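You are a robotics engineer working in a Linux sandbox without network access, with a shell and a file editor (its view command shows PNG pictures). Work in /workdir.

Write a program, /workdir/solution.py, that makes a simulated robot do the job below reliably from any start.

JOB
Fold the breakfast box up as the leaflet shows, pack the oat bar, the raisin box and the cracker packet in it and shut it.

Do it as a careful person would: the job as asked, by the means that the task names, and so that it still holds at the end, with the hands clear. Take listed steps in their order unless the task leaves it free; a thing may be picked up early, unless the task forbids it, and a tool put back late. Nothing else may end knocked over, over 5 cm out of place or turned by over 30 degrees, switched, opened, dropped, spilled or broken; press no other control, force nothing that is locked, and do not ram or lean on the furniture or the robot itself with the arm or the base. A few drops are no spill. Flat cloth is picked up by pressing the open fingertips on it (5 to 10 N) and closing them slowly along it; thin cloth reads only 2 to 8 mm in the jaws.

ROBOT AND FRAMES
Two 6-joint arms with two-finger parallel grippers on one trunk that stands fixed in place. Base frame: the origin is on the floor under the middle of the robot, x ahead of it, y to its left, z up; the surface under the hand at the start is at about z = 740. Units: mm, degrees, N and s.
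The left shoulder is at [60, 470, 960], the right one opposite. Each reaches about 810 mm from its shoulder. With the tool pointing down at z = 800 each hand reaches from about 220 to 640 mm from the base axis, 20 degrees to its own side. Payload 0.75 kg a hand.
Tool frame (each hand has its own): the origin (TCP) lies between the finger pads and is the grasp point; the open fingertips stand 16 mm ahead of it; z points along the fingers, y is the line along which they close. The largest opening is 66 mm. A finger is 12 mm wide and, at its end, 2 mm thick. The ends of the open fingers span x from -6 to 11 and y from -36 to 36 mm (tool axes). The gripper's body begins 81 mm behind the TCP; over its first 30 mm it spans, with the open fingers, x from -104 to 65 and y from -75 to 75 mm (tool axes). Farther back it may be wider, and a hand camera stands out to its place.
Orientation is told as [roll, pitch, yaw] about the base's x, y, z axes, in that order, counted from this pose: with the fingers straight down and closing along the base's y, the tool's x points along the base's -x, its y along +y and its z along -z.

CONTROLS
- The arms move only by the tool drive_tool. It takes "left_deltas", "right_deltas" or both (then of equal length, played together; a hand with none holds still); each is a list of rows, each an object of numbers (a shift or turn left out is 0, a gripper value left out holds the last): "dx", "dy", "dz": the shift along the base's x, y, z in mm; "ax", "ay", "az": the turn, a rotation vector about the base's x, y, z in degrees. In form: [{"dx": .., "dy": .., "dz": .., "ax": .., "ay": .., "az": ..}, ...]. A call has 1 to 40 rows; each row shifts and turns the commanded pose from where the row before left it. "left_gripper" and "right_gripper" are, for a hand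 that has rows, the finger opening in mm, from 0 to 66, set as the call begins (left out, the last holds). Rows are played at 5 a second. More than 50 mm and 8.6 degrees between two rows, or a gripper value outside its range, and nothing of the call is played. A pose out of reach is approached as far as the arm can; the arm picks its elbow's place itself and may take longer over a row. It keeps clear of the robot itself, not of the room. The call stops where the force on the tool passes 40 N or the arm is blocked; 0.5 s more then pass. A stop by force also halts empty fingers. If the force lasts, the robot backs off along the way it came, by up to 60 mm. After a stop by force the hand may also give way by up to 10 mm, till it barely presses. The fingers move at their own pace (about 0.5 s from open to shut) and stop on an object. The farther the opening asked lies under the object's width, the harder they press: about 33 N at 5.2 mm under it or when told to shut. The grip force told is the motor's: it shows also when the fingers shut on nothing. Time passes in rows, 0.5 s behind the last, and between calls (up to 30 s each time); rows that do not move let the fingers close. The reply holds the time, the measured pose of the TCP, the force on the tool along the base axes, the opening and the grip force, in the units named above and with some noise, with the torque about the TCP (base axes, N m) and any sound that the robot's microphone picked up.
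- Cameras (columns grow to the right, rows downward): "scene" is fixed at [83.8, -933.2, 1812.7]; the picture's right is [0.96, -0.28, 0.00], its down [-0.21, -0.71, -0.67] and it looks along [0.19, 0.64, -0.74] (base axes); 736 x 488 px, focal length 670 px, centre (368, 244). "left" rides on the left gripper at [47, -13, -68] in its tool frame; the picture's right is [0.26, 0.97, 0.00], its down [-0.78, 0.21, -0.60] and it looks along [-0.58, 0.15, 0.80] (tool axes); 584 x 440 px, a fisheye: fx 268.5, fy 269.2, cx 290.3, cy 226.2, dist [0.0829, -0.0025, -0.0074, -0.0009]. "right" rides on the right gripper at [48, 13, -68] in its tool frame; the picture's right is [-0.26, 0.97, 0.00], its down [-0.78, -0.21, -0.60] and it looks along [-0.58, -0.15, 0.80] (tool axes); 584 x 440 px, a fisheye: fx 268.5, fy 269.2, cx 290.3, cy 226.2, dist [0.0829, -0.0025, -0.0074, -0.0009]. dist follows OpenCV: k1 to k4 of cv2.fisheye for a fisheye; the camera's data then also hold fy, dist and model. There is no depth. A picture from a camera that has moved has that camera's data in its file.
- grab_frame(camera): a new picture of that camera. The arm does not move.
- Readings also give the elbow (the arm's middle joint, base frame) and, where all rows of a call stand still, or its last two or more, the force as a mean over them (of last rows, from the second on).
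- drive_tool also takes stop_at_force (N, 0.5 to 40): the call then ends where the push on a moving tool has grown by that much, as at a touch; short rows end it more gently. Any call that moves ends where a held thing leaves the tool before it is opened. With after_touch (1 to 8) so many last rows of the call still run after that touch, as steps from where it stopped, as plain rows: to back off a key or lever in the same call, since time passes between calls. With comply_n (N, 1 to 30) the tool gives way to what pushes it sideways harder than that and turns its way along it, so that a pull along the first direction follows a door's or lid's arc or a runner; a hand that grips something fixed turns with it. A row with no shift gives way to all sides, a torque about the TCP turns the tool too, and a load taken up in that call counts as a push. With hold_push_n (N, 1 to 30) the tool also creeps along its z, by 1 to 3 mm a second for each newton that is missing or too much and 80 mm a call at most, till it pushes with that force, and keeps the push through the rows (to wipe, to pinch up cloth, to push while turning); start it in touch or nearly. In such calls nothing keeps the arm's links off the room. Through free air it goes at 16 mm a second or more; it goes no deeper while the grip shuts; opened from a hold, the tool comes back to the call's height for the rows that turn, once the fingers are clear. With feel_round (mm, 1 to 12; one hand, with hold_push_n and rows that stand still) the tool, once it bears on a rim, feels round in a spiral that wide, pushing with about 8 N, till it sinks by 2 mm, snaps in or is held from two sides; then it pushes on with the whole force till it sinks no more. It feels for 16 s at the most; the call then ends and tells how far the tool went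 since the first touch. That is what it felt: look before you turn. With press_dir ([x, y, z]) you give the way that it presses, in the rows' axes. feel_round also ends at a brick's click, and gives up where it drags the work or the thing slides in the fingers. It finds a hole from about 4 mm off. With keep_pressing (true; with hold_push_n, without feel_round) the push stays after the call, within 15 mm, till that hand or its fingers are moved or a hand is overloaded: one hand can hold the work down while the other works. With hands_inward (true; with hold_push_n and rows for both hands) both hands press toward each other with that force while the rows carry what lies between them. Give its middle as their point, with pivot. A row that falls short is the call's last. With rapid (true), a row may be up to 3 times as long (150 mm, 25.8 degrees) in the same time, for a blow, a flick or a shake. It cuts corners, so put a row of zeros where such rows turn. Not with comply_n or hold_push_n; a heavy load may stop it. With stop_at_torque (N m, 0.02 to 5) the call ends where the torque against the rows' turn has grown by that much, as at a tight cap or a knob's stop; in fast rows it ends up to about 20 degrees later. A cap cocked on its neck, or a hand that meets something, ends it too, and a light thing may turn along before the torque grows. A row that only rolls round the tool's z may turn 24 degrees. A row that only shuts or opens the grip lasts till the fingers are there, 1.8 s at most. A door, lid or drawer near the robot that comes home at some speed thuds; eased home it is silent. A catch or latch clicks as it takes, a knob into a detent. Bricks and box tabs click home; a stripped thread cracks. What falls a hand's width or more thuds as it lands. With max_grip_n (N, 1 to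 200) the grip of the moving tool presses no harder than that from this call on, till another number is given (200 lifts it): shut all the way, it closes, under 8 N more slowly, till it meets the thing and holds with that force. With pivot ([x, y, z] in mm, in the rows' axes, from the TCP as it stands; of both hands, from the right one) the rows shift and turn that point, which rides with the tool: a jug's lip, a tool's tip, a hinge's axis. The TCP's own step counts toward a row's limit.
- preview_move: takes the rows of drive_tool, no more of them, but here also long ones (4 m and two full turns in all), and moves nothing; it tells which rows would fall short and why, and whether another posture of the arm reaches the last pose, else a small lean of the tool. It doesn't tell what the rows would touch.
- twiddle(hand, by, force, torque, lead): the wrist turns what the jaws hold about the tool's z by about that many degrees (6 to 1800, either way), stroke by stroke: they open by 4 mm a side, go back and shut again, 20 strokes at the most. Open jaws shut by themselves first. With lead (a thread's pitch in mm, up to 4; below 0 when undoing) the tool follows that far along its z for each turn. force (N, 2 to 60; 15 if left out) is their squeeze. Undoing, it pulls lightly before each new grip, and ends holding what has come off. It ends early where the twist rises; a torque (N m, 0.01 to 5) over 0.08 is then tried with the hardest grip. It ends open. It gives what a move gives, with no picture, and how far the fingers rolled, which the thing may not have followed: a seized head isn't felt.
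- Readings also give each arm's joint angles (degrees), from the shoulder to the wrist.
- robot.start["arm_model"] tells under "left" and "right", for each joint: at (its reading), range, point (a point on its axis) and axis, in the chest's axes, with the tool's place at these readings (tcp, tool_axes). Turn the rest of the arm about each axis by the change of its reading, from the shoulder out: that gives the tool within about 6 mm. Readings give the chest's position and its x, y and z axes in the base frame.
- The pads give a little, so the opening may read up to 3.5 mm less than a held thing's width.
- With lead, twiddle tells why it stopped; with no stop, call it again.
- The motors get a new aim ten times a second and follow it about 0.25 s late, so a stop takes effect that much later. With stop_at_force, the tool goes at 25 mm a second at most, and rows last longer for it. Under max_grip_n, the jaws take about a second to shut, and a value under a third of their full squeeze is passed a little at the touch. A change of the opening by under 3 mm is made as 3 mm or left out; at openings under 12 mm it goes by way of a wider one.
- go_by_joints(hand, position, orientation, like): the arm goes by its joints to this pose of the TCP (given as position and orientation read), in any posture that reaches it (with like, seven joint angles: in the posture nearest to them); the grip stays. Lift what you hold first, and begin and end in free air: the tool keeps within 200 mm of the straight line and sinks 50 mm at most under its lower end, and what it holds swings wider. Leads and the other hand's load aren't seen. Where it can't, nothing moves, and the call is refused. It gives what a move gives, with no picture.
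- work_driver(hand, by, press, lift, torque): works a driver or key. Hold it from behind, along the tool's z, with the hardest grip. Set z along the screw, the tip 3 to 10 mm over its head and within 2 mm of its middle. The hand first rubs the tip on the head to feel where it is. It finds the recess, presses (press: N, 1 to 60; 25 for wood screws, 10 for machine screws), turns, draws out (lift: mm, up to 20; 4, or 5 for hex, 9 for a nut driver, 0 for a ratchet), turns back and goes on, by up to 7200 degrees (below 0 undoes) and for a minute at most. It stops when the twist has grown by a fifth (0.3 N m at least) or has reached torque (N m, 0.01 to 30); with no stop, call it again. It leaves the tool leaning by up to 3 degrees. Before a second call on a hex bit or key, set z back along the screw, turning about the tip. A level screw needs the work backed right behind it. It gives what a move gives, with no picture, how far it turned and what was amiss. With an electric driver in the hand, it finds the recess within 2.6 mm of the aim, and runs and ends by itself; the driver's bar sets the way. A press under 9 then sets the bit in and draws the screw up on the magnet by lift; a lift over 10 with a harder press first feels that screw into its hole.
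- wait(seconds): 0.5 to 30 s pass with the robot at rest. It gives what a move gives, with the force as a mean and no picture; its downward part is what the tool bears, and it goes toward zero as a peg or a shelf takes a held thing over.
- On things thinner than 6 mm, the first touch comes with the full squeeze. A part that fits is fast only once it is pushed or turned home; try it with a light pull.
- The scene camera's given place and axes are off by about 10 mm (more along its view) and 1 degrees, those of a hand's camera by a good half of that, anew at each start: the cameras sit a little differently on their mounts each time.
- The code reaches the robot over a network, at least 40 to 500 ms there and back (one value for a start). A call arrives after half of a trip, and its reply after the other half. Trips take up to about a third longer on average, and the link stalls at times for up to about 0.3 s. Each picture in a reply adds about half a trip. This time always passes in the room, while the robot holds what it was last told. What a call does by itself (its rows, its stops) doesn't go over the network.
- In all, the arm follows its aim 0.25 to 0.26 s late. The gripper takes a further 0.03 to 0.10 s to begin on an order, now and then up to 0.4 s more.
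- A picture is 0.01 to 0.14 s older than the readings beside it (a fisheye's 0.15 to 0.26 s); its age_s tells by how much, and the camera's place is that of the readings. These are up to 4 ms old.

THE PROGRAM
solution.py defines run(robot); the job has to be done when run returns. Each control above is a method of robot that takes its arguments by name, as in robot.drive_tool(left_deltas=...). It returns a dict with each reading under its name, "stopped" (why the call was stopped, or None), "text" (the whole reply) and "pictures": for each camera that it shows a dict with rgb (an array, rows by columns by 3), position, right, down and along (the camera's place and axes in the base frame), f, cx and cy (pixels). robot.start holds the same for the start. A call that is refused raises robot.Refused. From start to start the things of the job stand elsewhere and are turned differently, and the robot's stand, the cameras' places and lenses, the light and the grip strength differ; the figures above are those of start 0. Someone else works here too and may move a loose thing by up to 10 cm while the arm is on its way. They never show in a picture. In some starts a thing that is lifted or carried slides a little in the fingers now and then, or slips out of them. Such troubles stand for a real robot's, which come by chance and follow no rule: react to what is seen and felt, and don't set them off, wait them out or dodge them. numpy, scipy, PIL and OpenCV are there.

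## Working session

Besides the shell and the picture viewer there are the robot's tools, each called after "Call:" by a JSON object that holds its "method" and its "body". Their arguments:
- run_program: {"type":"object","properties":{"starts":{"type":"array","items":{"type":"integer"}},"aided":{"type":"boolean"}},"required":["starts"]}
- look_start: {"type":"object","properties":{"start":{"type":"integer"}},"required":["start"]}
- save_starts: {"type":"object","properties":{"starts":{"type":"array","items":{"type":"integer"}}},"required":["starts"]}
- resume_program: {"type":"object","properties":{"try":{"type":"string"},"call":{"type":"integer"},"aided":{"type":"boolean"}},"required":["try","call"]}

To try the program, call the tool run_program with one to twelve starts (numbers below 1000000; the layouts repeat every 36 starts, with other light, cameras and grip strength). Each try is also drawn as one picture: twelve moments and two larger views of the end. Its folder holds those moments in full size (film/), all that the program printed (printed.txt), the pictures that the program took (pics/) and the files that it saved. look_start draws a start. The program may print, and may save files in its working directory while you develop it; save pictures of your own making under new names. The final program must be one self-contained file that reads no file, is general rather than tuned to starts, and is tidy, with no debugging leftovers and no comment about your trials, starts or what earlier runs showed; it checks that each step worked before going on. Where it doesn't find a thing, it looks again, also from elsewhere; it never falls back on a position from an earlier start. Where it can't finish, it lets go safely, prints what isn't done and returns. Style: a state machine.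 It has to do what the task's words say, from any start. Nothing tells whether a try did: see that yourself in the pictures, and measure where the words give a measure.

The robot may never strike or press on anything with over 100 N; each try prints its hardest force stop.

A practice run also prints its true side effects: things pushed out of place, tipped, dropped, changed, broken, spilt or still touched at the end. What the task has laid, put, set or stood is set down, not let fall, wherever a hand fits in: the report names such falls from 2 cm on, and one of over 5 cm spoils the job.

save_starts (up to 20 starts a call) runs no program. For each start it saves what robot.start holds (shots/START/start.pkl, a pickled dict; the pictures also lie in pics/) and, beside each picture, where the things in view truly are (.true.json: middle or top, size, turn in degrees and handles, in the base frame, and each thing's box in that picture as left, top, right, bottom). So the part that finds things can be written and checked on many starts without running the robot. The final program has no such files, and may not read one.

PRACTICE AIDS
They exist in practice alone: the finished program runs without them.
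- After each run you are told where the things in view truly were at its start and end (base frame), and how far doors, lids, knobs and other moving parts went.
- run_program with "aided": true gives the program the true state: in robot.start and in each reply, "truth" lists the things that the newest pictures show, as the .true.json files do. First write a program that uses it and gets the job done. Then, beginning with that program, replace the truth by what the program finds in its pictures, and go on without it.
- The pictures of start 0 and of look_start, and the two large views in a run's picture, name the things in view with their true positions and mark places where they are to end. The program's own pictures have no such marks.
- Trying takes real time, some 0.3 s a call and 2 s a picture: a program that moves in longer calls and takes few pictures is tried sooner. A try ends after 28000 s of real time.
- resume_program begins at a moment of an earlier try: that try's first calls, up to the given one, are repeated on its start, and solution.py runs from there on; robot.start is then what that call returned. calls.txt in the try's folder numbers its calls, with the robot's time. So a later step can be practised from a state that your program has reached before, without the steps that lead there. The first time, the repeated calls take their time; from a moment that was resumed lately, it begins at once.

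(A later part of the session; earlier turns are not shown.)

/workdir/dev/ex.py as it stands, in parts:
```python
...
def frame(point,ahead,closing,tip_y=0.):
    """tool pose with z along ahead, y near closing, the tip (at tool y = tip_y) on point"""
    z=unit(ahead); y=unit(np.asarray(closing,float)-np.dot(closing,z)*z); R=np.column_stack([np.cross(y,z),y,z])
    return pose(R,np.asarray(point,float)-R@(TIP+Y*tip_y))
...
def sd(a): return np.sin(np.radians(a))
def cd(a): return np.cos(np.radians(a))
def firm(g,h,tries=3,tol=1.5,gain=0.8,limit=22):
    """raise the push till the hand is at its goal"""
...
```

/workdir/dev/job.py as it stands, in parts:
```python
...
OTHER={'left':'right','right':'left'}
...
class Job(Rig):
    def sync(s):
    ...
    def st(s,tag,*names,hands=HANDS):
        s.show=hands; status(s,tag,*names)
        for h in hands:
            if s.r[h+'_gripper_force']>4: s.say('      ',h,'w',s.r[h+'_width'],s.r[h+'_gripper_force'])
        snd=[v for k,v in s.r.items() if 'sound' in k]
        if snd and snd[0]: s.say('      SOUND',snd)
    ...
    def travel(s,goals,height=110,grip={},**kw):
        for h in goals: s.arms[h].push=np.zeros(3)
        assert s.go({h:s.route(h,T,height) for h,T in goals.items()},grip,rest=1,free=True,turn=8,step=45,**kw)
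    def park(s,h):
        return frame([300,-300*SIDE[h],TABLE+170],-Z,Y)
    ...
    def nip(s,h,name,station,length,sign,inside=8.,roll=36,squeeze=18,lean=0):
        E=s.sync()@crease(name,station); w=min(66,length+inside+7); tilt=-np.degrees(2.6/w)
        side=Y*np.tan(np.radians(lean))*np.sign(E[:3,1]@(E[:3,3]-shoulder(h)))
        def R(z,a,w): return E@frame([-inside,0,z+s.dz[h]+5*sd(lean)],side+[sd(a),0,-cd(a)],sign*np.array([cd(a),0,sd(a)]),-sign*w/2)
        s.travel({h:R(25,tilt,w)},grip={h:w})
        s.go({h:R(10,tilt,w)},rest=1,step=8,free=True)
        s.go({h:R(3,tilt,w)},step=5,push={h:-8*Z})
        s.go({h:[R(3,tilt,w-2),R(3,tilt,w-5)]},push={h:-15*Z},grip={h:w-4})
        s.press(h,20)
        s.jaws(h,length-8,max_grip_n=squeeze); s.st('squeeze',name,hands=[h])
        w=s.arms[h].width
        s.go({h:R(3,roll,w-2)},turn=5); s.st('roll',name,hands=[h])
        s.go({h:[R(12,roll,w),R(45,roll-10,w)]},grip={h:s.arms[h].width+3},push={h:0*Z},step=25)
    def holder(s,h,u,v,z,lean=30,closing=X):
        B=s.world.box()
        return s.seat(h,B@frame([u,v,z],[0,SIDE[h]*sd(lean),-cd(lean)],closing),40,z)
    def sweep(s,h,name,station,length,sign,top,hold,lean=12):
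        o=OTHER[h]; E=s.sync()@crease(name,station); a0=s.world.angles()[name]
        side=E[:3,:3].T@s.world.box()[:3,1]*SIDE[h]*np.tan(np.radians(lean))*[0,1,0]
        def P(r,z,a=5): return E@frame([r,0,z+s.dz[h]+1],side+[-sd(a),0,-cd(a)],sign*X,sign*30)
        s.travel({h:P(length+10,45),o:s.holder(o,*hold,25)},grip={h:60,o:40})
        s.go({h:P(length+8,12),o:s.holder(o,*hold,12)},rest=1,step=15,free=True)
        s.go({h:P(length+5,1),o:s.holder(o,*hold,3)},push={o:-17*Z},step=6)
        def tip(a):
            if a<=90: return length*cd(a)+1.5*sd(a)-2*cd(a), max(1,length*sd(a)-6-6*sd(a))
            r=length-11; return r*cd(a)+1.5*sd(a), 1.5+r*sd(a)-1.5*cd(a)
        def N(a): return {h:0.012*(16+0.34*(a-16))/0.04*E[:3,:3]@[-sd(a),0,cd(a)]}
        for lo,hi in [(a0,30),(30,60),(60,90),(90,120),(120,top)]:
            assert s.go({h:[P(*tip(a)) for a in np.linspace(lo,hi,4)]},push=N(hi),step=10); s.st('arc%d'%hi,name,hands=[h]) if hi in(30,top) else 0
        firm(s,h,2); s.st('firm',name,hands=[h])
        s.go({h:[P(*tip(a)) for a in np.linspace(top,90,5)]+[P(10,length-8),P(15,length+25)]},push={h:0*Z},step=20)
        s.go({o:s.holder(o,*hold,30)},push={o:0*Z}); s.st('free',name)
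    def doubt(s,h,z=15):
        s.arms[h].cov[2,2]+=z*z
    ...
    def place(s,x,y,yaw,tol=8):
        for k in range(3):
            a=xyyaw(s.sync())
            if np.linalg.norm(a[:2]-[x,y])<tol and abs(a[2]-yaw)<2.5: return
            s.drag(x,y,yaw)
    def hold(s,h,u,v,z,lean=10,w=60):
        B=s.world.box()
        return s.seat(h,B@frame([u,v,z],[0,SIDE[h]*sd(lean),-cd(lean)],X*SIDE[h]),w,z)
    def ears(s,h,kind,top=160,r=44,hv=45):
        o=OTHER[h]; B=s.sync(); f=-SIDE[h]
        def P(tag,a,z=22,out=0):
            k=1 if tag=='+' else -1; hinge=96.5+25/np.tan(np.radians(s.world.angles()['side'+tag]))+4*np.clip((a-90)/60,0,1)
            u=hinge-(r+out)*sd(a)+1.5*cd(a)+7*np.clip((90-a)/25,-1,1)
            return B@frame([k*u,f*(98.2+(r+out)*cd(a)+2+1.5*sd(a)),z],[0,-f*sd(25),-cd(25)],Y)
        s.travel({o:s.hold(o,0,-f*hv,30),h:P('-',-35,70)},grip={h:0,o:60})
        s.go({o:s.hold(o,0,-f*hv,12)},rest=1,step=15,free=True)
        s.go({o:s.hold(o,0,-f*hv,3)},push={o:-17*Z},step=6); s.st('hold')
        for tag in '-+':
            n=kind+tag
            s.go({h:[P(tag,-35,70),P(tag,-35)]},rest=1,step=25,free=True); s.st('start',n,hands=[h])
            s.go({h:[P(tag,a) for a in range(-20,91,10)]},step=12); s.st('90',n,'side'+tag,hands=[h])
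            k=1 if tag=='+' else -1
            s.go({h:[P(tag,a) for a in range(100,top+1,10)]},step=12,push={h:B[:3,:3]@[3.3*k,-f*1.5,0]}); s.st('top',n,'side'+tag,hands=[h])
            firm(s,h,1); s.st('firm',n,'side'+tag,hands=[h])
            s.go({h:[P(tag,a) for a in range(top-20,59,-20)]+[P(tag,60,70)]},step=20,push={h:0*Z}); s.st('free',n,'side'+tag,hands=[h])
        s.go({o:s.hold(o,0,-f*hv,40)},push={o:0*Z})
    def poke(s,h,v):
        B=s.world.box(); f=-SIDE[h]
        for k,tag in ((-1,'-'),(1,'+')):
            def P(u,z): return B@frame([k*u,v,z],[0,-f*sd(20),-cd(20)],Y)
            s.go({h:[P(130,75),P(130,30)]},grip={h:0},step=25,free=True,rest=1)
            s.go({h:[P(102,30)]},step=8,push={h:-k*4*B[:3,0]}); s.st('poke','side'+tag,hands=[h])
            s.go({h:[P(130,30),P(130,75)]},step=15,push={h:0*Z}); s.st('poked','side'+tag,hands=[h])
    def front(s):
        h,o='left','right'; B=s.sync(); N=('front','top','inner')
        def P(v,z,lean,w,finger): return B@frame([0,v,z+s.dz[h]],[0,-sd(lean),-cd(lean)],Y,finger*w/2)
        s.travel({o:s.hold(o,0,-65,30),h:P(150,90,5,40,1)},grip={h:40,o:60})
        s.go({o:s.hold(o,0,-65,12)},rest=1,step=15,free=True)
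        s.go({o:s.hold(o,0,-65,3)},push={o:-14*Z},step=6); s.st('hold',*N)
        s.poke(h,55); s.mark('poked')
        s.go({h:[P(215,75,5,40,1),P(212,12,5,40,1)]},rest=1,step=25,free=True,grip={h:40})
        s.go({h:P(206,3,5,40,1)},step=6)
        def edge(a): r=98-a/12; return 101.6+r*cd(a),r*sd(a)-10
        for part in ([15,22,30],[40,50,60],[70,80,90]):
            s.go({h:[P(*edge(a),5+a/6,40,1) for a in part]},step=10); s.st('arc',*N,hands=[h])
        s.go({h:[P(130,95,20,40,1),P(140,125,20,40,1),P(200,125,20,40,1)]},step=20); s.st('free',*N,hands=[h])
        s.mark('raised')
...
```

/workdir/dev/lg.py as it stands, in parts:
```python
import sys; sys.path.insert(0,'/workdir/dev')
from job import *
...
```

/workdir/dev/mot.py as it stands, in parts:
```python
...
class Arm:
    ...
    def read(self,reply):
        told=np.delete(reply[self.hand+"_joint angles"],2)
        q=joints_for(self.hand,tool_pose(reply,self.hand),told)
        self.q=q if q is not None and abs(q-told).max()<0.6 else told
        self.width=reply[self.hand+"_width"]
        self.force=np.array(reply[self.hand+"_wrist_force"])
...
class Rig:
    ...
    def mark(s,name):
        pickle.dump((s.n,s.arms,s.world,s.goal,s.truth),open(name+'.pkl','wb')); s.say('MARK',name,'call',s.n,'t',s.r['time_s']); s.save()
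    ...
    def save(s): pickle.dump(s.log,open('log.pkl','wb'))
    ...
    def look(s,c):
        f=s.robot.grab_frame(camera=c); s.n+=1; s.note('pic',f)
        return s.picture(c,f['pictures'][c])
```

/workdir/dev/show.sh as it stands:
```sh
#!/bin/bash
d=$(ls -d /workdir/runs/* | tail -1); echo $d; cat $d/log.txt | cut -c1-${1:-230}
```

Call:
{"method": "resume_program", "body": {"try": "runs/023_start10", "call": 146, "aided": true}}

```text
start 10: the program ran to its end; ended at 299 s after 7 calls; force stops 0; side effects: early box is still touched; picture: runs/024_start10/film.png
truly, at the start (base frame, mm): breakfast box middle [335.0, -22.0, 741.0], turned 175.0 degrees; oat bar middle [253.0, 392.0, 750.0], turned -6.0 degrees; breakfast box inside top [335.0, -24.0, 743.0], turned 175.0 degrees; raisin box middle [420.0, 389.0, 749.0], turned 81.0 degrees; cracker packet middle [583.0, 158.0, 750.0], turned 11.0 degrees; breakfast box right side middle [215.0, -12.0, 741.0], turned to 0.0 degrees (shut 90.0, open 0.0); breakfast box back wall middle [324.0, -148.0, 741.0], turned to -0.0 degrees (shut 90.0, open 0.0); breakfast box front wall middle [346.0, 103.0, 741.0], turned to -0.0 degrees (shut 90.0, open 0.0); breakfast box right back ear middle [204.0, -136.0, 741.0], turned to 0.0 degrees (shut 90.0, open 0.0); breakfast box right front ear middle [226.0, 115.0, 741.0], turned to -0.0 degrees (shut 90.0, open 0.0); breakfast box wall top middle [348.0, 130.0, 741.0], turned to -0.0 degrees (shut 90.0, open 0.0); breakfast box left side middle [455.0, -33.0, 741.0], turned to 0.0 degrees (shut 90.0, open 0.0); breakfast box inner wall middle [351.0, 157.0, 741.0], turned to 0.0 degrees (shut 90.0, open 0.0); breakfast box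 left back ear middle [444.0, -158.0, 741.0], turned to 0.0 degrees (shut 90.0, open 0.0); breakfast box left front ear middle [466.0, 94.0, 741.0], turned to -0.0 degrees (shut 90.0, open 0.0); breakfast box lid middle [313.0, -268.0, 741.0], turned to 0.0 degrees (shut 90.0, open 0.0)
truly, at the end (base frame, mm): breakfast box middle [358.0, -59.0, 741.0], turned 175.0 degrees; oat bar middle [253.0, 392.0, 750.0], turned -6.0 degrees; breakfast box inside top [358.0, -61.0, 743.0], turned 175.0 degrees; raisin box middle [420.0, 389.0, 749.0], turned 81.0 degrees; cracker packet middle [583.0, 158.0, 750.0], turned 11.0 degrees; breakfast box back wall middle [347.0, -185.0, 742.0], turned to 0.2 degrees (shut 90.0, open 0.0); breakfast box right back ear middle [275.0, -152.0, 770.0], turned to 86.3 degrees (shut 90.0, open 0.0); breakfast box left back ear middle [426.0, -164.0, 772.0], turned to 90.2 degrees (shut 90.0, open 0.0); breakfast box right front ear middle [295.0, 45.0, 771.0], turned to 89.2 degrees (shut 90.0, open 0.0); breakfast box right side middle [258.0, -50.0, 765.0], turned to 78.9 degrees (shut 90.0, open 0.0); breakfast box left side middle [461.0, -69.0, 765.0], turned to 73.9 degrees (shut 90.0, open 0.0); breakfast box front wall middle [370.0, 66.0, 742.0], turned to 0.1 degrees (shut 90.0, open 0.0); breakfast box lid middle [336.0, -305.0, 742.0], turned to -0.3 degrees (shut 90.0, open 0.0); breakfast box wall top middle [372.0, 93.0, 742.0], turned to -0.5 degrees (shut 90.0, open 0.0); breakfast box inner wall middle [375.0, 118.0, 750.0], turned to 21.6 degrees (shut 90.0, open 0.0); breakfast box left front ear middle [442.0, 33.0, 773.0], turned to 86.0 degrees (shut 90.0, open 0.0)
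truly, parts that move: breakfast box right side turns from 90 (shut) to 0 (open) degrees: 0 at the start, 0 to 92 on the way, 78.9 at the end; breakfast box back wall turns from 90 (shut) to 0 (open) degrees: -0 at the start, -0 to 0.2 on the way, 0.2 at the end; breakfast box front wall turns from 90 (shut) to 0 (open) degrees: -0 at the start, -0.4 to 0.1 on the way, 0.1 at the end; breakfast box right back ear turns from 90 (shut) to 0 (open) degrees: 0 at the start, 0 to 91.4 on the way, 86.3 at the end; breakfast box right front ear turns from 90 (shut) to 0 (open) degrees: -0 at the start, -0 to 89.5 on the way, 89.2 at the end; breakfast box wall top turns from 90 (shut) to 0 (open) degrees: -0 at the start, -0.5 to 9.1 on the way, -0.5 at the end; breakfast box left side turns from 90 (shut) to 0 (open) degrees: 0 at the start, 0 to 73.9 on the way, 73.9 at the end; breakfast box inner wall turns from 90 (shut) to 0 (open) degrees: 0 at the start, -0.1 to 50.7 on the way, 21.6 at the end
```

```bash
cd /workdir; dev/show.sh
```

```text
/workdir/runs/024_start10
hold 150 box 358,-60,-5 front 0.0 top -0.5 inner 21.6 l tip [ -0.6 128.9  90.9] err [-0.6 -1.1 -2.2] F [ 7 -7 -1] r tip [ -2.6 -68.1   4.3] err [-2.5 -3.  -0.9] F [-1 -3 26]
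poke 152 box 358,-59,-5 side- 92.0 l tip [-109.8   53.8   30. ] err [-7.7 -1.3  0. ] F [-11  11   6]
poked 153 box 358,-59,-5 side- 78.9 l tip [-129.9   57.8   72.9] err [ 0.1  2.8 -2.1] F [ 1 -1 -6]
FAIL Unreachable(('left', array([[ -1. ,   0.1,  -0. , 495.9],
       [  0.1,   0.9,  -0.3, -12.1],
       [  0. ,  -0.3,  -0.9, 829.6],
       [  0. ,   0. ,   0. ,   1. ]]), None))
```

```bash
cd /workdir; sed -i 's/def P(u,z): return B@frame(\[k\*u,v,z\],\[0,-f\*sd(20),-cd(20)\],Y)/def P(u,z): return B@frame([k*u,v,z],[0,-f*sd(30),-cd(30)],Y)/; s/s.poke(h,55)/s.poke(h,70)/; s/s.go({h:\[P(102,30)\]}/s.go({h:[P(104,30)]}/' dev/job.py
```

```text
(no output)
```

Call:
{"method": "resume_program", "body": {"try": "runs/023_start10", "call": 146, "aided": true}}

```text
start 10: the program ran to its end; ended at 335 s after 27 calls; force stops 1, the hardest at 40 N; side effects: early box is still touched; early box inner is still touched; picture: runs/025_start10/film.png
truly, at the start (base frame, mm): breakfast box middle [335.0, -22.0, 741.0], turned 175.0 degrees; oat bar middle [253.0, 392.0, 750.0], turned -6.0 degrees; breakfast box inside top [335.0, -24.0, 743.0], turned 175.0 degrees; raisin box middle [420.0, 389.0, 749.0], turned 81.0 degrees; cracker packet middle [583.0, 158.0, 750.0], turned 11.0 degrees; breakfast box right side middle [215.0, -12.0, 741.0], turned to 0.0 degrees (shut 90.0, open 0.0); breakfast box back wall middle [324.0, -148.0, 741.0], turned to -0.0 degrees (shut 90.0, open 0.0); breakfast box front wall middle [346.0, 103.0, 741.0], turned to -0.0 degrees (shut 90.0, open 0.0); breakfast box right back ear middle [204.0, -136.0, 741.0], turned to 0.0 degrees (shut 90.0, open 0.0); breakfast box right front ear middle [226.0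, 115.0, 741.0], turned to -0.0 degrees (shut 90.0, open 0.0); breakfast box wall top middle [348.0, 130.0, 741.0], turned to -0.0 degrees (shut 90.0, open 0.0); breakfast box left side middle [455.0, -33.0, 741.0], turned to 0.0 degrees (shut 90.0, open 0.0); breakfast box inner wall middle [351.0, 157.0, 741.0], turned to 0.0 degrees (shut 90.0, open 0.0); breakfast box left back ear middle [444.0, -158.0, 741.0], turned to 0.0 degrees (shut 90.0, open 0.0); breakfast box left front ear middle [466.0, 94.0, 741.0], turned to -0.0 degrees (shut 90.0, open 0.0); breakfast box lid middle [313.0, -268.0, 741.0], turned to 0.0 degrees (shut 90.0, open 0.0)
truly, at the end (base frame, mm): breakfast box middle [356.0, -58.0, 741.0], turned 176.0 degrees; oat bar middle [253.0, 392.0, 750.0], turned -6.0 degrees; breakfast box inside top [356.0, -59.0, 743.0], turned 176.0 degrees; raisin box middle [420.0, 389.0, 749.0], turned 81.0 degrees; cracker packet middle [583.0, 158.0, 750.0], turned 11.0 degrees; breakfast box inner wall middle [361.0, 3.0, 791.0], turned to 63.3 degrees (shut 90.0, open 0.0); breakfast box wall top middle [362.0, 28.0, 790.0], turned to 14.5 degrees (shut 90.0, open 0.0); breakfast box back wall middle [347.0, -183.0, 742.0], turned to 0.2 degrees (shut 90.0, open 0.0); breakfast box front wall middle [363.0, 37.0, 765.0], turned to 106.8 degrees (shut 90.0, open 0.0); breakfast box right back ear middle [268.0, -152.0, 774.0], turned to 86.1 degrees (shut 90.0, open 0.0); breakfast box left back ear middle [430.0, -162.0, 774.0], turned to 89.1 degrees (shut 90.0, open 0.0); breakfast box left front ear middle [455.0, 8.0, 769.0], turned to 152.4 degrees (shut 90.0, open 0.0); breakfast box right front ear middle [268.0, 21.0, 769.0], turned to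 152.4 degrees (shut 90.0, open 0.0); breakfast box right side middle [250.0, -50.0, 764.0], turned to 66.7 degrees (shut 90.0, open 0.0); breakfast box left side middle [462.0, -65.0, 764.0], turned to 66.7 degrees (shut 90.0, open 0.0); breakfast box lid middle [339.0, -303.0, 742.0], turned to -0.2 degrees (shut 90.0, open 0.0)
truly, parts that move: breakfast box right side turns from 90 (shut) to 0 (open) degrees: 0 at the start, 0 to 92 on the way, 66.7 at the end; breakfast box back wall turns from 90 (shut) to 0 (open) degrees: -0 at the start, -0 to 0.3 on the way, 0.2 at the end; breakfast box front wall turns from 90 (shut) to 0 (open) degrees: -0 at the start, -0.4 to 106.8 on the way, 106.8 at the end; breakfast box right back ear turns from 90 (shut) to 0 (open) degrees: 0 at the start, 0 to 91.1 on the way, 86.1 at the end; breakfast box right front ear turns from 90 (shut) to 0 (open) degrees: -0 at the start, -0 to 153.3 on the way, 152.4 at the end; breakfast box wall top turns from 90 (shut) to 0 (open) degrees: -0 at the start, -0.5 to 15.1 on the way, 14.5 at the end; breakfast box left side turns from 90 (shut) to 0 (open) degrees: 0 at the start, 0 to 87.5 on the way, 66.7 at the end; breakfast box inner wall turns from 90 (shut) to 0 (open) degrees: 0 at the start, 0 to 84.6 on the way, 63.3 at the end
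```

```bash
cd /workdir; dev/show.sh
```

```text
/workdir/runs/025_start10
hold 150 box 358,-60,-5 front 0.3 top -0.5 inner 21.6 l tip [ -0.6 128.9  90.9] err [-0.6 -1.1 -2.2] F [ 7 -7 -1] r tip [ -2.6 -67.7   4.4] err [-2.5 -2.6 -0.8] F [-2 -3 22]
poke 152 box 358,-60,-5 side- 92.0 l tip [-112.2   68.9   29. ] err [-8.  -1.2 -1. ] F [-12  11   8]
poked 153 box 358,-60,-5 side- 78.9 l tip [-129.    71.5   73.7] err [ 1.1  1.5 -1.3] F [ 1 -2 -5]
poke 155 box 356,-57,-4 side+ 87.5 l tip [108.   75.4  26.3] err [ 3.9  5.4 -3.7] F [15 -8 -4]
poked 156 box 356,-57,-4 side+ 80.9 l tip [128.4  70.8  69.5] err [-1.5  0.7 -5.4] F [ 2 -1 -5]
MARK poked call 156 t 305.9
arc 159 box 356,-57,-4 front 8.2 top 5.0 inner 30.2 l tip [ -0.  169.4  37.9] err [ 0.1  4.7 -4.6] F [ 1  1 -6]
arc 160 box 356,-57,-4 front 26.3 top 11.6 inner 45.2 l tip [  0.7 136.3  71.7] err [ 0.8  7.4 -5.3] F [-2  3 -5]
arc 161 box 356,-57,-4 front 60.2 top 13.8 inner 54.7 l tip [ 1.6 84.9 88.8] err [1.6 2.1 0.2] F [-3  4  3]
free 162 box 356,-57,-4 front 26.3 top 1.6 inner 25.7 l tip [  0.7 180.2 133. ] err [ 0.7 -1.1 -0.1] F [ 8 -5 -2]
MARK raised call 162 t 318.6
behind 164 box 356,-57,-4 front 25.9 top 1.6 inner 25.9 side+ 80.9 side- 78.8 fear+ 86.0 fear- 89.2 l tip [  0.4 198.9  53.7] err [ 0.4  0.7 -1.1] F [0 1 5]
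up 165 box 356,-57,-4 front 47.3 top 12.8 inner 73.5 side+ 80.9 side- 78.8 fear+ 86.0 fear- 89.2 l tip [  1.2 126.2  68.7] err [ 1.2  3.1 -0.1] F [-7  7  3]
over 166 box 356,-57,-4 front 57.5 top 12.8 inner 84.6 side+ 80.9 side- 78.8 fear+ 86.0 fear- 89.2 l tip [  1.6 107.7  60.7] err [ 1.7  4.6 -0.1] F [-10  11  10]
over 167 box 356,-58,-4 front 91.0 top 11.1 inner 70.6 side+ 80.6 side- 78.8 fear+ 93.4 fear- 92.8 l tip [ 2.5 77.9 68. ] err [ 2.1 -9.7 19. ] F [-7  5 24]
MARK over call 167 t 325.8
down 168 box 356,-58,-4 front 95.3 top 13.3 inner 70.6 side+ 78.0 side- 78.0 fear+ 123.3 fear- 123.1 l tip [ 2.7 74.  67.5] err [  2.3 -13.4  26.5] F [-6  5 30]
down 169 box 356,-58,-4 front 97.9 top 14.1 inner 68.4 side+ 75.6 side- 77.3 fear+ 131.5 fear- 140.0 l tip [ 2.7 71.7 67. ] err [  2.3 -15.6  31.9] F [-8  6 34]
STOP stopped in row 2 (left hand): the force on the tool passed its limit at 40 N (the readings are from after the stop); the commanded pose is now the measured one
down 170 box 356,-58,-4 front 101.9 top 10.4 inner 57.0 side+ 72.9 side- 73.0 fear+ 147.2 fear- 147.9 l tip [ 2.  67.2 67.5] err [0. 0. 0.] F [-2  2  5]
down 171 box 356,-58,-4 front 106.2 top 15.1 inner 63.9 side+ 68.1 side- 68.1 fear+ 153.3 fear- 153.3 l tip [ 3.6 64.5 64.3] err [  3.  -22.7  41.1] F [-11   7  33]
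MARK front call 173 t 334.3
```

```bash
cd /workdir; cat > solution.py <<'E'
import sys; sys.path.insert(0,'/workdir/dev')
from job import *
def run(robot):
    s=g=Job(robot,'/workdir/runs/025_start10/poked.pkl'); g.dz={'left':1.3,'right':1.3}
    try:
        h='left'; g.go({'left':g.goal['left']}); B=s.sync(); N=('front','top','inner')
        def P(v,z,lean,w,finger): return B@frame([0,v,z+s.dz[h]],[0,-sd(lean),-cd(lean)],Y,finger*w/2)
        s.go({h:[P(215,75,5,40,1),P(212,12,5,40,1)]},rest=1,step=25,free=True,grip={h:40})
        s.go({h:P(206,3,5,40,1)},step=6)
        for a in range(20,181,16):
            r=45 if a<=90 else 38
            v,z=(156.2+r*cd(a)-1,max(3,r*sd(a)-9)) if a<=90 else (156.2+r*cd(a),4+r*sd(a))
            s.go({h:[P(v,z,5+min(a,120)/8,40,1)]},step=6,rest=1,push={h:5*B[:3,:3]@[0,-sd(a),cd(a)]}); s.st('arc%d'%a,*N,hands=[h])
        s.go({h:[P(120,5,20,40,1)]},rest=2,push={h:-15*Z}); s.st('press',*N,hands=[h])
        s.go({h:[P(135,30,20,40,1),P(160,45,20,40,1),P(170,80,20,40,1)]},step=15,push={h:0*Z}); s.st('free',*N,hands=[h])
        g.look('left'); g.mark('pre')
    except (Unreachable,AssertionError) as e: g.say('FAIL',repr(e))
    g.save()
E
```

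```text
(no output)
```

Call:
{"method": "resume_program", "body": {"try": "runs/025_start10", "call": 156, "aided": true}}

```text
start 10: the program ran to its end; ended at 331 s after 17 calls; force stops 0; side effects: early box is still touched; picture: runs/026_start10/film.png
truly, at the start (base frame, mm): breakfast box middle [335.0, -22.0, 741.0], turned 175.0 degrees; oat bar middle [253.0, 392.0, 750.0], turned -6.0 degrees; breakfast box inside top [335.0, -24.0, 743.0], turned 175.0 degrees; raisin box middle [420.0, 389.0, 749.0], turned 81.0 degrees; cracker packet middle [583.0, 158.0, 750.0], turned 11.0 degrees; breakfast box right side middle [215.0, -12.0, 741.0], turned to 0.0 degrees (shut 90.0, open 0.0); breakfast box back wall middle [324.0, -148.0, 741.0], turned to -0.0 degrees (shut 90.0, open 0.0); breakfast box front wall middle [346.0, 103.0, 741.0], turned to -0.0 degrees (shut 90.0, open 0.0); breakfast box right back ear middle [204.0, -136.0, 741.0], turned to 0.0 degrees (shut 90.0, open 0.0); breakfast box right front ear middle [226.0, 115.0, 741.0], turned to -0.0 degrees (shut 90.0, open 0.0); breakfast box wall top middle [348.0, 130.0, 741.0], turned to -0.0 degrees (shut 90.0, open 0.0); breakfast box left side middle [455.0, -33.0, 741.0], turned to 0.0 degrees (shut 90.0, open 0.0); breakfast box inner wall middle [351.0, 157.0, 741.0], turned to 0.0 degrees (shut 90.0, open 0.0); breakfast box left back ear middle [444.0, -158.0, 741.0], turned to 0.0 degrees (shut 90.0, open 0.0); breakfast box left front ear middle [466.0, 94.0, 741.0], turned to -0.0 degrees (shut 90.0, open 0.0); breakfast box lid middle [313.0, -268.0, 741.0], turned to 0.0 degrees (shut 90.0, open 0.0)
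truly, at the end (base frame, mm): breakfast box middle [356.0, -58.0, 741.0], turned 176.0 degrees; oat bar middle [253.0, 392.0, 750.0], turned -6.0 degrees; breakfast box inside top [356.0, -59.0, 743.0], turned 176.0 degrees; raisin box middle [420.0, 389.0, 749.0], turned 81.0 degrees; cracker packet middle [583.0, 158.0, 750.0], turned 11.0 degrees; breakfast box back wall middle [347.0, -183.0, 742.0], turned to 0.3 degrees (shut 90.0, open 0.0); breakfast box inner wall middle [367.0, 95.0, 766.0], turned to 87.0 degrees (shut 90.0, open 0.0); breakfast box right back ear middle [274.0, -152.0, 770.0], turned to 87.0 degrees (shut 90.0, open 0.0); breakfast box left back ear middle [423.0, -161.0, 769.0], turned to 89.5 degrees (shut 90.0, open 0.0); breakfast box wall top middle [367.0, 95.0, 742.0], turned to 10.5 degrees (shut 90.0, open 0.0); breakfast box front wall middle [365.0, 68.0, 741.0], turned to -0.0 degrees (shut 90.0, open 0.0); breakfast box right front ear middle [291.0, 46.0, 771.0], turned to 89.2 degrees (shut 90.0, open 0.0); breakfast box left front ear middle [434.0, 37.0, 770.0], turned to 86.0 degrees (shut 90.0, open 0.0); breakfast box right side middle [255.0, -51.0, 765.0], turned to 78.8 degrees (shut 90.0, open 0.0); breakfast box left side middle [456.0, -65.0, 765.0], turned to 80.9 degrees (shut 90.0, open 0.0); breakfast box lid middle [339.0, -303.0, 742.0], turned to -0.3 degrees (shut 90.0, open 0.0)
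truly, parts that move: breakfast box right side turns from 90 (shut) to 0 (open) degrees: 0 at the start, 0 to 92 on the way, 78.8 at the end; breakfast box back wall turns from 90 (shut) to 0 (open) degrees: -0 at the start, -0 to 0.3 on the way, 0.3 at the end; breakfast box front wall turns from 90 (shut) to 0 (open) degrees: -0 at the start, -0.4 to 11.9 on the way, -0 at the end; breakfast box right back ear turns from 90 (shut) to 0 (open) degrees: 0 at the start, 0 to 91.1 on the way, 87 at the end; breakfast box right front ear turns from 90 (shut) to 0 (open) degrees: -0 at the start, -0 to 89.2 on the way, 89.2 at the end; breakfast box wall top turns from 90 (shut) to 0 (open) degrees: -0 at the start, -1 to 25.4 on the way, 10.5 at the end; breakfast box left side turns from 90 (shut) to 0 (open) degrees: 0 at the start, 0 to 87.5 on the way, 80.9 at the end; breakfast box inner wall turns from 90 (shut) to 0 (open) degrees: 0 at the start, 0 to 154.5 on the way, 87 at the end
```

```bash
cd /workdir; dev/show.sh
```

```text
/workdir/runs/026_start10
arc20 160 box 356,-57,-4 front 0.0 top -0.2 inner 19.7 l tip [  0.5 176.5  11.5] err [ 0.5 -1.   1.1] F [ 3  1 -5]
arc36 161 box 356,-57,-4 front 0.1 top 4.5 inner 31.2 l tip [  1.7 170.5  24.3] err [ 1.6 -1.3  2.3] F [ 7 -4 -4]
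arc52 162 box 356,-57,-4 front 0.5 top 7.5 inner 39.1 l tip [  1.9 164.1  32.3] err [1.9 0.8 0.6] F [-2  5 -4]
arc68 163 box 356,-58,-4 front 7.3 top 9.4 inner 42.2 l tip [  4.4 153.8  40.2] err [4.4 1.3 1.5] F [ 0  2 -3]
arc84 164 box 356,-58,-4 front 10.3 top 12.6 inner 49.5 l tip [  5.1 143.1  45.9] err [5.  2.6 3.5] F [-7 10  2]
arc100 165 box 356,-58,-4 front 11.9 top 14.0 inner 61.5 l tip [  5.4 135.1  49.2] err [5.3 4.7 0.5] F [ 1  5 -2]
arc116 166 box 356,-58,-4 front 5.9 top 14.0 inner 86.2 l tip [  5.3 127.5  43.6] err [ 5.3  6.8 -2.6] F [-6 11  4]
arc132 167 box 356,-58,-4 front 3.0 top 13.5 inner 109.6 l tip [  5.1 118.7  37. ] err [ 5.2  6.7 -3.4] F [-5 10  4]
arc148 168 box 356,-58,-4 front -0.0 top 12.2 inner 128.9 l tip [  5.2 113.5  29. ] err [ 5.2  8.4 -3.3] F [-4  8  5]
arc164 169 box 356,-58,-4 front -0.0 top 10.7 inner 151.2 l tip [  5.1 108.6  20.2] err [ 5.   7.7 -2.4] F [-4  7  6]
arc180 170 box 356,-58,-4 front -0.1 top 25.4 inner 154.5 l tip [  5.1 106.   13.8] err [5.1 6.6 1.7] F [-3  7 15]
press 171 box 356,-58,-4 front -0.1 top 25.4 inner 154.5 l tip [  5.  106.9  13.4] err [4.9 5.8 0.3] F [ 6 -4 12]
free 172 box 356,-58,-4 front -0.0 top 10.5 inner 87.0 l tip [ -2.  151.4  86.5] err [-1.9  0.1 -1.6] F [ 5 -4 -3]
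MARK pre call 173 t 330.7
```

```bash
cd /workdir; python3 - <<'E'
s=open('dev/job.py').read()
old=s[s.index("        def N(a): return"):s.index("    def doubt(")]
new='''        def N(a): return {h:(4.5+max(0,a-130)/4)*E[:3,:3]@[-sd(a),0,cd(a)]}
        for lo,hi in [(a0,30),(30,90),(90,135),(135,155),(155,top)]:
            assert s.go({h:[P(*tip(a)) for a in np.linspace(lo,hi,int((hi-lo)/10)+2)]},push=N(hi),step=10); s.st('arc%d'%hi,name,'bear'+name[-1],hands=[h]) if hi>130 else 0
        firm(s,h,2); s.st('firm',name,'bear'+name[-1],hands=[h])
        s.go({h:[P(*tip(a)) for a in np.linspace(top,90,5)]+[P(10,length-8),P(15,length+25)]},push={h:0*Z},step=20)
        s.go({o:s.holder(o,*hold,30)},push={o:0*Z}); s.st('free',name,'bear'+name[-1])
'''
s=s.replace(old,new).replace("push={o:-17*Z}","push={o:-13*Z}").replace("r=length-11;","r=length-9;")
open('dev/job.py','w').write(s)
E
cat > solution.py <<'E'
import sys; sys.path.insert(0,'/workdir/dev')
from job import *
def run(robot):
    g=Job(robot,'/workdir/runs/021_start10/placed.pkl'); g.dz={'left':1.3,'right':1.3}
    try:
        g.go({'left':g.goal['left']})
        g.nip('right','side-',-40,48.3,1); g.nip('right','side-',-40,48.3,1,roll=40)
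        g.look('right'); g.mark('nip1')
        g.sweep('right','side-',-40,48.3,1,170,(40,-10))
        g.look('right'); g.look('left'); g.mark('side1')
        g.place(375,-55,0)
        g.travel({'left':g.park('left')})
        g.nip('right','side+',-80,48.3,-1); g.nip('right','side+',-80,48.3,-1,roll=40)
        g.look('right'); g.mark('nip2')
        g.sweep('right','side+',-75,48.3,-1,178,(-40,-45),lean=15)
        g.look('right'); g.look('left'); g.mark('side2')
    except (Unreachable,AssertionError) as e: g.say('FAIL',repr(e))
    g.save()
E
```

```text
(no output)
```

Call:
{"method": "resume_program", "body": {"try": "runs/021_start10", "call": 23, "aided": true}}

```text
start 10: the program ran to its end; ended at 182 s after 78 calls; force stops 0; side effects: none; picture: runs/027_start10/film.png
truly, at the start (base frame, mm): breakfast box middle [335.0, -22.0, 741.0], turned 175.0 degrees; oat bar middle [253.0, 392.0, 750.0], turned -6.0 degrees; breakfast box inside top [335.0, -24.0, 743.0], turned 175.0 degrees; raisin box middle [420.0, 389.0, 749.0], turned 81.0 degrees; cracker packet middle [583.0, 158.0, 750.0], turned 11.0 degrees; breakfast box right side middle [215.0, -12.0, 741.0], turned to 0.0 degrees (shut 90.0, open 0.0); breakfast box back wall middle [324.0, -148.0, 741.0], turned to -0.0 degrees (shut 90.0, open 0.0); breakfast box front wall middle [346.0, 103.0, 741.0], turned to -0.0 degrees (shut 90.0, open 0.0); breakfast box right back ear middle [204.0, -136.0, 741.0], turned to 0.0 degrees (shut 90.0, open 0.0); breakfast box right front ear middle [226.0, 115.0, 741.0], turned to -0.0 degrees (shut 90.0, open 0.0); breakfast box wall top middle [348.0, 130.0, 741.0], turned to -0.0 degrees (shut 90.0, open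 0.0); breakfast box left side middle [455.0, -33.0, 741.0], turned to 0.0 degrees (shut 90.0, open 0.0); breakfast box inner wall middle [351.0, 157.0, 741.0], turned to 0.0 degrees (shut 90.0, open 0.0); breakfast box left back ear middle [444.0, -158.0, 741.0], turned to 0.0 degrees (shut 90.0, open 0.0); breakfast box left front ear middle [466.0, 94.0, 741.0], turned to -0.0 degrees (shut 90.0, open 0.0); breakfast box lid middle [313.0, -268.0, 741.0], turned to 0.0 degrees (shut 90.0, open 0.0)
truly, at the end (base frame, mm): breakfast box middle [361.0, -67.0, 742.0], turned 177.0 degrees; oat bar middle [253.0, 392.0, 750.0], turned -6.0 degrees; breakfast box inside top [361.0, -69.0, 743.0], turned 177.0 degrees; raisin box middle [420.0, 389.0, 749.0], turned 81.0 degrees; cracker packet middle [583.0, 158.0, 750.0], turned 11.0 degrees; breakfast box right side middle [263.0, -61.0, 766.0], turned to 86.8 degrees (shut 90.0, open 0.0); breakfast box left back ear middle [468.0, -193.0, 765.0], turned to -38.5 degrees (shut 90.0, open 0.0); breakfast box left side middle [458.0, -73.0, 766.0], turned to 88.0 degrees (shut 90.0, open 0.0); breakfast box back wall middle [354.0, -193.0, 742.0], turned to -0.0 degrees (shut 90.0, open 0.0); breakfast box right back ear middle [240.0, -180.0, 764.0], turned to -37.9 degrees (shut 90.0, open 0.0); breakfast box front wall middle [368.0, 59.0, 742.0], turned to 0.0 degrees (shut 90.0, open 0.0); breakfast box wall top middle [370.0, 86.0, 742.0], turned to 0.3 degrees (shut 90.0, open 0.0); breakfast box left front ear middle [483.0, 47.0, 765.0], turned to -38.4 degrees (shut 90.0, open 0.0); breakfast box left lid wing middle [457.0, -322.0, 742.0], turned to 0.1 degrees (shut 90.0, open 0.0); breakfast box lid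 middle [347.0, -313.0, 741.0], turned to 0.0 degrees (shut 90.0, open 0.0); breakfast box inner wall middle [371.0, 113.0, 742.0], turned to -0.0 degrees (shut 90.0, open 0.0)
truly, parts that move: breakfast box right side turns from 90 (shut) to 0 (open) degrees: 0 at the start, 0 to 160.7 on the way, 86.8 at the end; breakfast box back wall turns from 90 (shut) to 0 (open) degrees: -0 at the start, -0.1 to 0.5 on the way, -0 at the end; breakfast box front wall turns from 90 (shut) to 0 (open) degrees: -0 at the start, -0.1 to 0.5 on the way, 0 at the end; breakfast box right back ear turns from 90 (shut) to 0 (open) degrees: 0 at the start, -77 to 0.1 on the way, -37.9 at the end; breakfast box right front ear turns from 90 (shut) to 0 (open) degrees: -0 at the start, -77.1 to -0 on the way, -38.1 at the end; breakfast box wall top turns from 90 (shut) to 0 (open) degrees: -0 at the start, -0 to 0.4 on the way, 0.3 at the end; breakfast box left side turns from 90 (shut) to 0 (open) degrees: 0 at the start, 0 to 160.8 on the way, 88 at the end; breakfast box inner wall turns from 90 (shut) to 0 (open) degrees: 0 at the start, 0 to 0 on the way, -0 at the end
```

```bash
cd /workdir; dev/show.sh | grep -v dragged
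```

```text
/workdir/runs/027_start10
squeeze 30 box 392,-52,-1 side- 0.3 r tip [-117.8  -42.6    2.7] err [-0.2 -2.5 -0.4] F [-4 -7 19]
       right w 53.5 16.0
roll 31 box 396,-52,-1 side- 9.1 r tip [-111.   -41.5   15.8] err [-1.7 -1.4 -3.7] F [-6 -7 13]
squeeze 37 box 395,-52,-1 side- 9.0 r tip [-117.2  -42.3    2.7] err [ 0.4 -2.2 -0.4] F [-3 -5 22]
       right w 54.3 16.1
roll 38 box 399,-52,-1 side- 49.6 r tip [-111.1  -42.1   19.4] err [-2.7 -1.8 -1.7] F [ -7 -10  21]
       right w 44.2 16.8
MARK nip1 call 40 t 74.7
arc135 46 box 404,-51,-1 side- 110.0 bear- 0.1 r tip [-51.8 -34.4  34. ] err [-11.8   6.1  -1.1] F [-9 -5  8]
arc155 47 box 404,-51,-1 side- 139.4 bear- -7.4 r tip [-39.8 -34.6  24.8] err [-8.1  5.8  0.6] F [-12  -7  18]
arc170 48 box 405,-51,-1 side- 146.9 bear- -26.1 r tip [-37.3 -34.8  21.8] err [-9.1  5.6  7.2] F [-13 -12  32]
firm 50 box 405,-51,-1 side- 160.7 bear- -77.0 r tip [-34.1 -34.8  16.2] err [-5.9  5.7  1.6] F [-14  -9  26]
free 52 box 403,-50,-1 side- 87.4 bear- -38.1 l tip [37.9 -6.5 25. ] err [-2.   3.3 -8.8] F [ 7 -8 -5] r tip [-82.2 -41.6  75.3] err [-0.6 -1.  -2.8] F [ 1  2 -6]
MARK side1 call 54 t 96.9
squeeze 75 box 382,-55,0 side+ 0.3 r tip [116.6 -81.7   2.2] err [-0.9 -1.7 -1. ] F [-1 -1 17]
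       right w 56.2 16.9
roll 76 box 378,-56,-1 side+ 10.2 r tip [107.7 -82.9  16.2] err [-2.4 -2.8 -3.8] F [ 6  7 14]
squeeze 84 box 375,-60,-1 side+ 10.3 r tip [116.2 -82.1   2.1] err [-1.3 -2.  -1.1] F [ 6  4 21]
       right w 54.6 14.5
roll 85 box 370,-60,-2 side+ 52.5 r tip [108.8 -82.9  18.9] err [ 0.3 -2.9 -2.2] F [ 9  8 17]
       right w 44.1 12.2
MARK nip2 call 87 t 159.4
arc135 93 box 361,-69,-3 side+ 119.9 bear+ 0.3 r tip [ 45.4 -79.7  39.7] err [ 5.4 -4.1  4.7] F [9 5 2]
arc155 94 box 361,-69,-3 side+ 139.6 bear+ -7.6 r tip [ 37.6 -79.   29.3] err [ 5.8 -3.4  5.1] F [ 3 -1 20]
arc178 95 box 361,-69,-3 side+ 147.6 bear+ -28.9 r tip [ 39.3 -77.9  22. ] err [11.5 -2.4 12.9] F [-1 -4 32]
firm 97 box 361,-69,-3 side+ 160.8 bear+ -77.5 r tip [ 35.5 -77.2  16.2] err [ 7.9 -1.7  7.1] F [ 0 -6 30]
free 99 box 361,-67,-3 side+ 88.0 bear+ -38.5 l tip [-41.6 -43.8  32. ] err [-1.5  1.1 -1.9] F [  7 -12  -4] r tip [ 81.  -76.4  78.6] err [-0.6 -0.7  0.6] F [ 0  1 -6]
MARK side2 call 101 t 181.4
```

```bash
cd /workdir; python3 - <<'E'
s=open('dev/job.py').read()
old=s[s.index("    def ears("):s.index("    def poke(")]
new='''    def ears(s,h,kind,top=140,r=44,hv=45):
        o=OTHER[h]; B=s.sync(); f=-SIDE[h]
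        def P(tag,a,z=24):
            k=1 if tag=='+' else -1
            u=97.5-r*sd(a)+1.5*cd(a)+8*np.clip((90-a)/25,-1,1)
            return B@frame([k*u,f*(98.2+r*cd(a)+2+1.5*sd(a)),z],[0,-f*sd(25),-cd(25)],Y)
        s.travel({o:s.hold(o,0,-f*hv,30),h:P('-',-65,70)},grip={h:0,o:60})
        s.go({o:s.hold(o,0,-f*hv,12)},rest=1,step=15,free=True)
        s.go({o:s.hold(o,0,-f*hv,3)},push={o:-12*Z},step=6); s.st('hold')
        for tag in '-+':
            n=kind+tag; k=1 if tag=='+' else -1
            s.go({h:[P(tag,-65,70),P(tag,-65)]},rest=1,step=25,free=True); s.st('start',n,hands=[h])
            s.go({h:[P(tag,a) for a in range(-50,top+1,10)]},step=12); s.st('top',n,'side'+tag,hands=[h])
            s.go({h:[P(tag,a) for a in range(top-20,59,-20)]+[P(tag,60,70)]},step=20,push={h:0*Z}); s.st('free',n,'side'+tag,hands=[h])
        s.go({o:s.hold(o,0,-f*hv,40)},push={o:0*Z})
'''
s=s.replace(old,new).replace("s.go({h:R(3,roll,w-2)},turn=5)","s.go({h:R(3,roll,w-2)},turn=7.5)")
s=s.replace("s.st('roll',name,hands=[h])","s.st('roll',name,*(['top'] if name=='inner' else []),hands=[h])")
open('dev/job.py','w').write(s)
E
cat > solution.py <<'E'
import sys; sys.path.insert(0,'/workdir/dev')
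from job import *
def run(robot):
    s=g=Job(robot,'/workdir/runs/027_start10/side2.pkl'); g.dz={'left':1.3,'right':1.3}
    try:
        g.go({'left':g.goal['left']})
        g.place(378,-45,0)
        g.ears('right','bear'); g.look('right'); g.mark('bears')
        g.ears('left','fear'); g.look('left'); g.mark('fears')
        g.travel({'right':g.park('right')})
        g.nip('left','inner',0,45.3,1,inside=15,lean=12,roll=33); g.look('left'); g.st('n1','top','inner','front',hands=[])
        g.nip('left','inner',0,45.3,1,inside=15,lean=12,roll=33); g.look('left'); g.st('n2','top','inner','front',hands=[]); g.mark('nipped')
    except (Unreachable,AssertionError) as e: g.say('FAIL',repr(e))
    g.save()
E
```

```text
(no output)
```

Call:
{"method": "resume_program", "body": {"try": "runs/027_start10", "call": 101, "aided": true}}

```text
start 10: the program ran to its end; ended at 300 s after 54 calls; force stops 0; side effects: none; picture: runs/028_start10/film.png
truly, at the start (base frame, mm): breakfast box middle [335.0, -22.0, 741.0], turned 175.0 degrees; oat bar middle [253.0, 392.0, 750.0], turned -6.0 degrees; breakfast box inside top [335.0, -24.0, 743.0], turned 175.0 degrees; raisin box middle [420.0, 389.0, 749.0], turned 81.0 degrees; cracker packet middle [583.0, 158.0, 750.0], turned 11.0 degrees; breakfast box right side middle [215.0, -12.0, 741.0], turned to 0.0 degrees (shut 90.0, open 0.0); breakfast box back wall middle [324.0, -148.0, 741.0], turned to -0.0 degrees (shut 90.0, open 0.0); breakfast box front wall middle [346.0, 103.0, 741.0], turned to -0.0 degrees (shut 90.0, open 0.0); breakfast box right back ear middle [204.0, -136.0, 741.0], turned to 0.0 degrees (shut 90.0, open 0.0); breakfast box right front ear middle [226.0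, 115.0, 741.0], turned to -0.0 degrees (shut 90.0, open 0.0); breakfast box wall top middle [348.0, 130.0, 741.0], turned to -0.0 degrees (shut 90.0, open 0.0); breakfast box left side middle [455.0, -33.0, 741.0], turned to 0.0 degrees (shut 90.0, open 0.0); breakfast box inner wall middle [351.0, 157.0, 741.0], turned to 0.0 degrees (shut 90.0, open 0.0); breakfast box left back ear middle [444.0, -158.0, 741.0], turned to 0.0 degrees (shut 90.0, open 0.0); breakfast box left front ear middle [466.0, 94.0, 741.0], turned to -0.0 degrees (shut 90.0, open 0.0); breakfast box lid middle [313.0, -268.0, 741.0], turned to 0.0 degrees (shut 90.0, open 0.0)
truly, at the end (base frame, mm): breakfast box middle [376.0, -54.0, 742.0], turned 178.0 degrees; oat bar middle [253.0, 392.0, 750.0], turned -6.0 degrees; breakfast box inside top [376.0, -56.0, 743.0], turned 178.0 degrees; raisin box middle [420.0, 389.0, 749.0], turned 81.0 degrees; cracker packet middle [583.0, 158.0, 750.0], turned 11.0 degrees; breakfast box inner wall middle [381.0, 126.0, 747.0], turned to 14.0 degrees (shut 90.0, open 0.0); breakfast box wall top middle [380.0, 99.0, 742.0], turned to -0.5 degrees (shut 90.0, open 0.0); breakfast box front wall middle [380.0, 72.0, 742.0], turned to -0.1 degrees (shut 90.0, open 0.0); breakfast box right front ear middle [307.0, 58.0, 768.0], turned to 67.0 degrees (shut 90.0, open 0.0); breakfast box left front ear middle [451.0, 54.0, 769.0], turned to 67.3 degrees (shut 90.0, open 0.0); breakfast box right lid wing middle [258.0, -300.0, 742.0], turned to 0.1 degrees (shut 90.0, open 0.0); breakfast box lid middle [369.0, -300.0, 741.0], turned to -0.0 degrees (shut 90.0, open 0.0); breakfast box right side middle [277.0, -51.0, 766.0], turned to 84.4 degrees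 (shut 90.0, open 0.0); breakfast box left side middle [475.0, -57.0, 766.0], turned to 83.4 degrees (shut 90.0, open 0.0); breakfast box right back ear middle [299.0, -159.0, 768.0], turned to 69.4 degrees (shut 90.0, open 0.0); breakfast box lid flap middle [366.0, -416.0, 742.0], turned to 0.2 degrees (shut 90.0, open 0.0)
truly, parts that move: breakfast box right side turns from 90 (shut) to 0 (open) degrees: 0 at the start, 0 to 160.7 on the way, 84.4 at the end; breakfast box back wall turns from 90 (shut) to 0 (open) degrees: -0 at the start, -0.1 to 0.5 on the way, 0 at the end; breakfast box front wall turns from 90 (shut) to 0 (open) degrees: -0 at the start, -0.2 to 0.5 on the way, -0.1 at the end; breakfast box right back ear turns from 90 (shut) to 0 (open) degrees: 0 at the start, -77 to 137.6 on the way, 69.4 at the end; breakfast box right front ear turns from 90 (shut) to 0 (open) degrees: -0 at the start, -77.1 to 132.6 on the way, 67 at the end; breakfast box wall top turns from 90 (shut) to 0 (open) degrees: -0 at the start, -0.5 to 10.8 on the way, -0.5 at the end; breakfast box left side turns from 90 (shut) to 0 (open) degrees: 0 at the start, 0 to 160.8 on the way, 83.4 at the end; breakfast box inner wall turns from 90 (shut) to 0 (open) degrees: 0 at the start, -0.1 to 38.5 on the way, 14 at the end
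```

```bash
cd /workdir; dev/show.sh 170 | grep -v dragged | grep -v ' w 0.0'
```

```text
/workdir/runs/028_start10
hold 119 box 378,-48,-1 l tip [-2.2 47.7  4.4] err [-2.2  2.7 -0.8] F [-5  6 18] r tip [-147.3 -117.2   67.8] err [-1.3  0.3 -2.2] F [0 1 3]
start 120 box 378,-48,-1 bear- -37.9 r tip [-147.2 -117.3   22.6] err [-1.1  0.2 -1.4] F [0 1 2]
top 121 box 378,-48,-1 bear- 137.6 side- 89.5 r tip [-58.7 -70.   23.4] err [ 1.3 -2.6 -0.7] F [-4 -5  4]
free 122 box 378,-48,-1 bear- 69.9 side- 85.0 r tip [ -68.6 -124.    70.7] err [-0.4 -0.6  0.7] F [-1  1 -6]
start 123 box 378,-48,-1 bear+ -38.4 r tip [ 143.6 -119.8   23.9] err [-2.3 -2.3 -0.1] F [-6 -3  3]
top 124 box 378,-48,-1 bear+ 144.7 side+ 87.4 r tip [ 61.4 -69.6  24.3] err [ 1.3 -2.2  0.3] F [-7 -5  3]
free 125 box 378,-48,-1 bear+ 73.6 side+ 82.5 r tip [  68.4 -122.9   68.9] err [ 0.3  0.5 -1.1] F [-1  0 -6]
MARK bears call 127 t 232.7
hold 130 box 378,-47,-1 l tip [-145.3  118.4   68.4] err [ 0.7  1.  -1.6] F [ 1 -1  4] r tip [ -1.7 -47.6   4.6] err [-1.6 -2.5 -0.6] F [-2 -3 19]
start 131 box 378,-47,-1 fear- -37.8 l tip [-145.9  118.5   23.2] err [ 0.1  1.  -0.8] F [ 1 -1  4]
top 132 box 378,-47,-1 fear- 132.6 side- 86.4 l tip [-58.9  70.5  23.7] err [ 1.2  3.1 -0.3] F [-4  7  3]
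free 133 box 378,-47,-1 fear- 67.3 side- 84.4 l tip [-70.1 122.9  70.1] err [-1.9 -0.6  0.1] F [ 0  0 -6]
start 134 box 378,-47,-1 fear+ -38.1 l tip [145.3 119.4  24.1] err [-0.6  1.9  0.2] F [-11   7   5]
top 135 box 378,-47,-1 fear+ 133.8 side+ 84.1 l tip [61.7 71.  24.7] err [1.6 3.5 0.7] F [-9  9  3]
free 136 box 378,-47,-1 fear+ 67.6 side+ 83.4 l tip [ 68.  123.4  69. ] err [-0.2 -0.1 -1. ] F [ 1  0 -5]
MARK fears call 138 t 261.6
squeeze 144 box 378,-47,-1 inner -0.1 l tip [ -0.6 172.5   4. ] err [-0.6  0.7 -0.2] F [-5  6 19]
       left w 55.8 16.3
roll 145 box 377,-49,-1 inner 27.2 top 10.8 l tip [ -0.1 167.9  18.5] err [ 0.1  4.1 -1.5] F [-6  9 19]
       left w 47.2 17.2
n1 147 box 377,-49,-1 top 1.0 inner 7.6 front -0.1
squeeze 152 box 377,-49,-1 inner 7.8 l tip [ -1.3 172.2   3.7] err [-1.2  0.5 -0.4] F [-5  6 20]
       left w 55.6 15.1
roll 153 box 377,-52,-1 inner 38.5 top 7.0 l tip [  0.2 168.9  17.9] err [ 0.5  5.  -2.1] F [-6 12 18]
       left w 43.0 12.2
n2 155 box 376,-54,-2 top -0.5 inner 14.0 front -0.1
MARK nipped call 155 t 299.4
```

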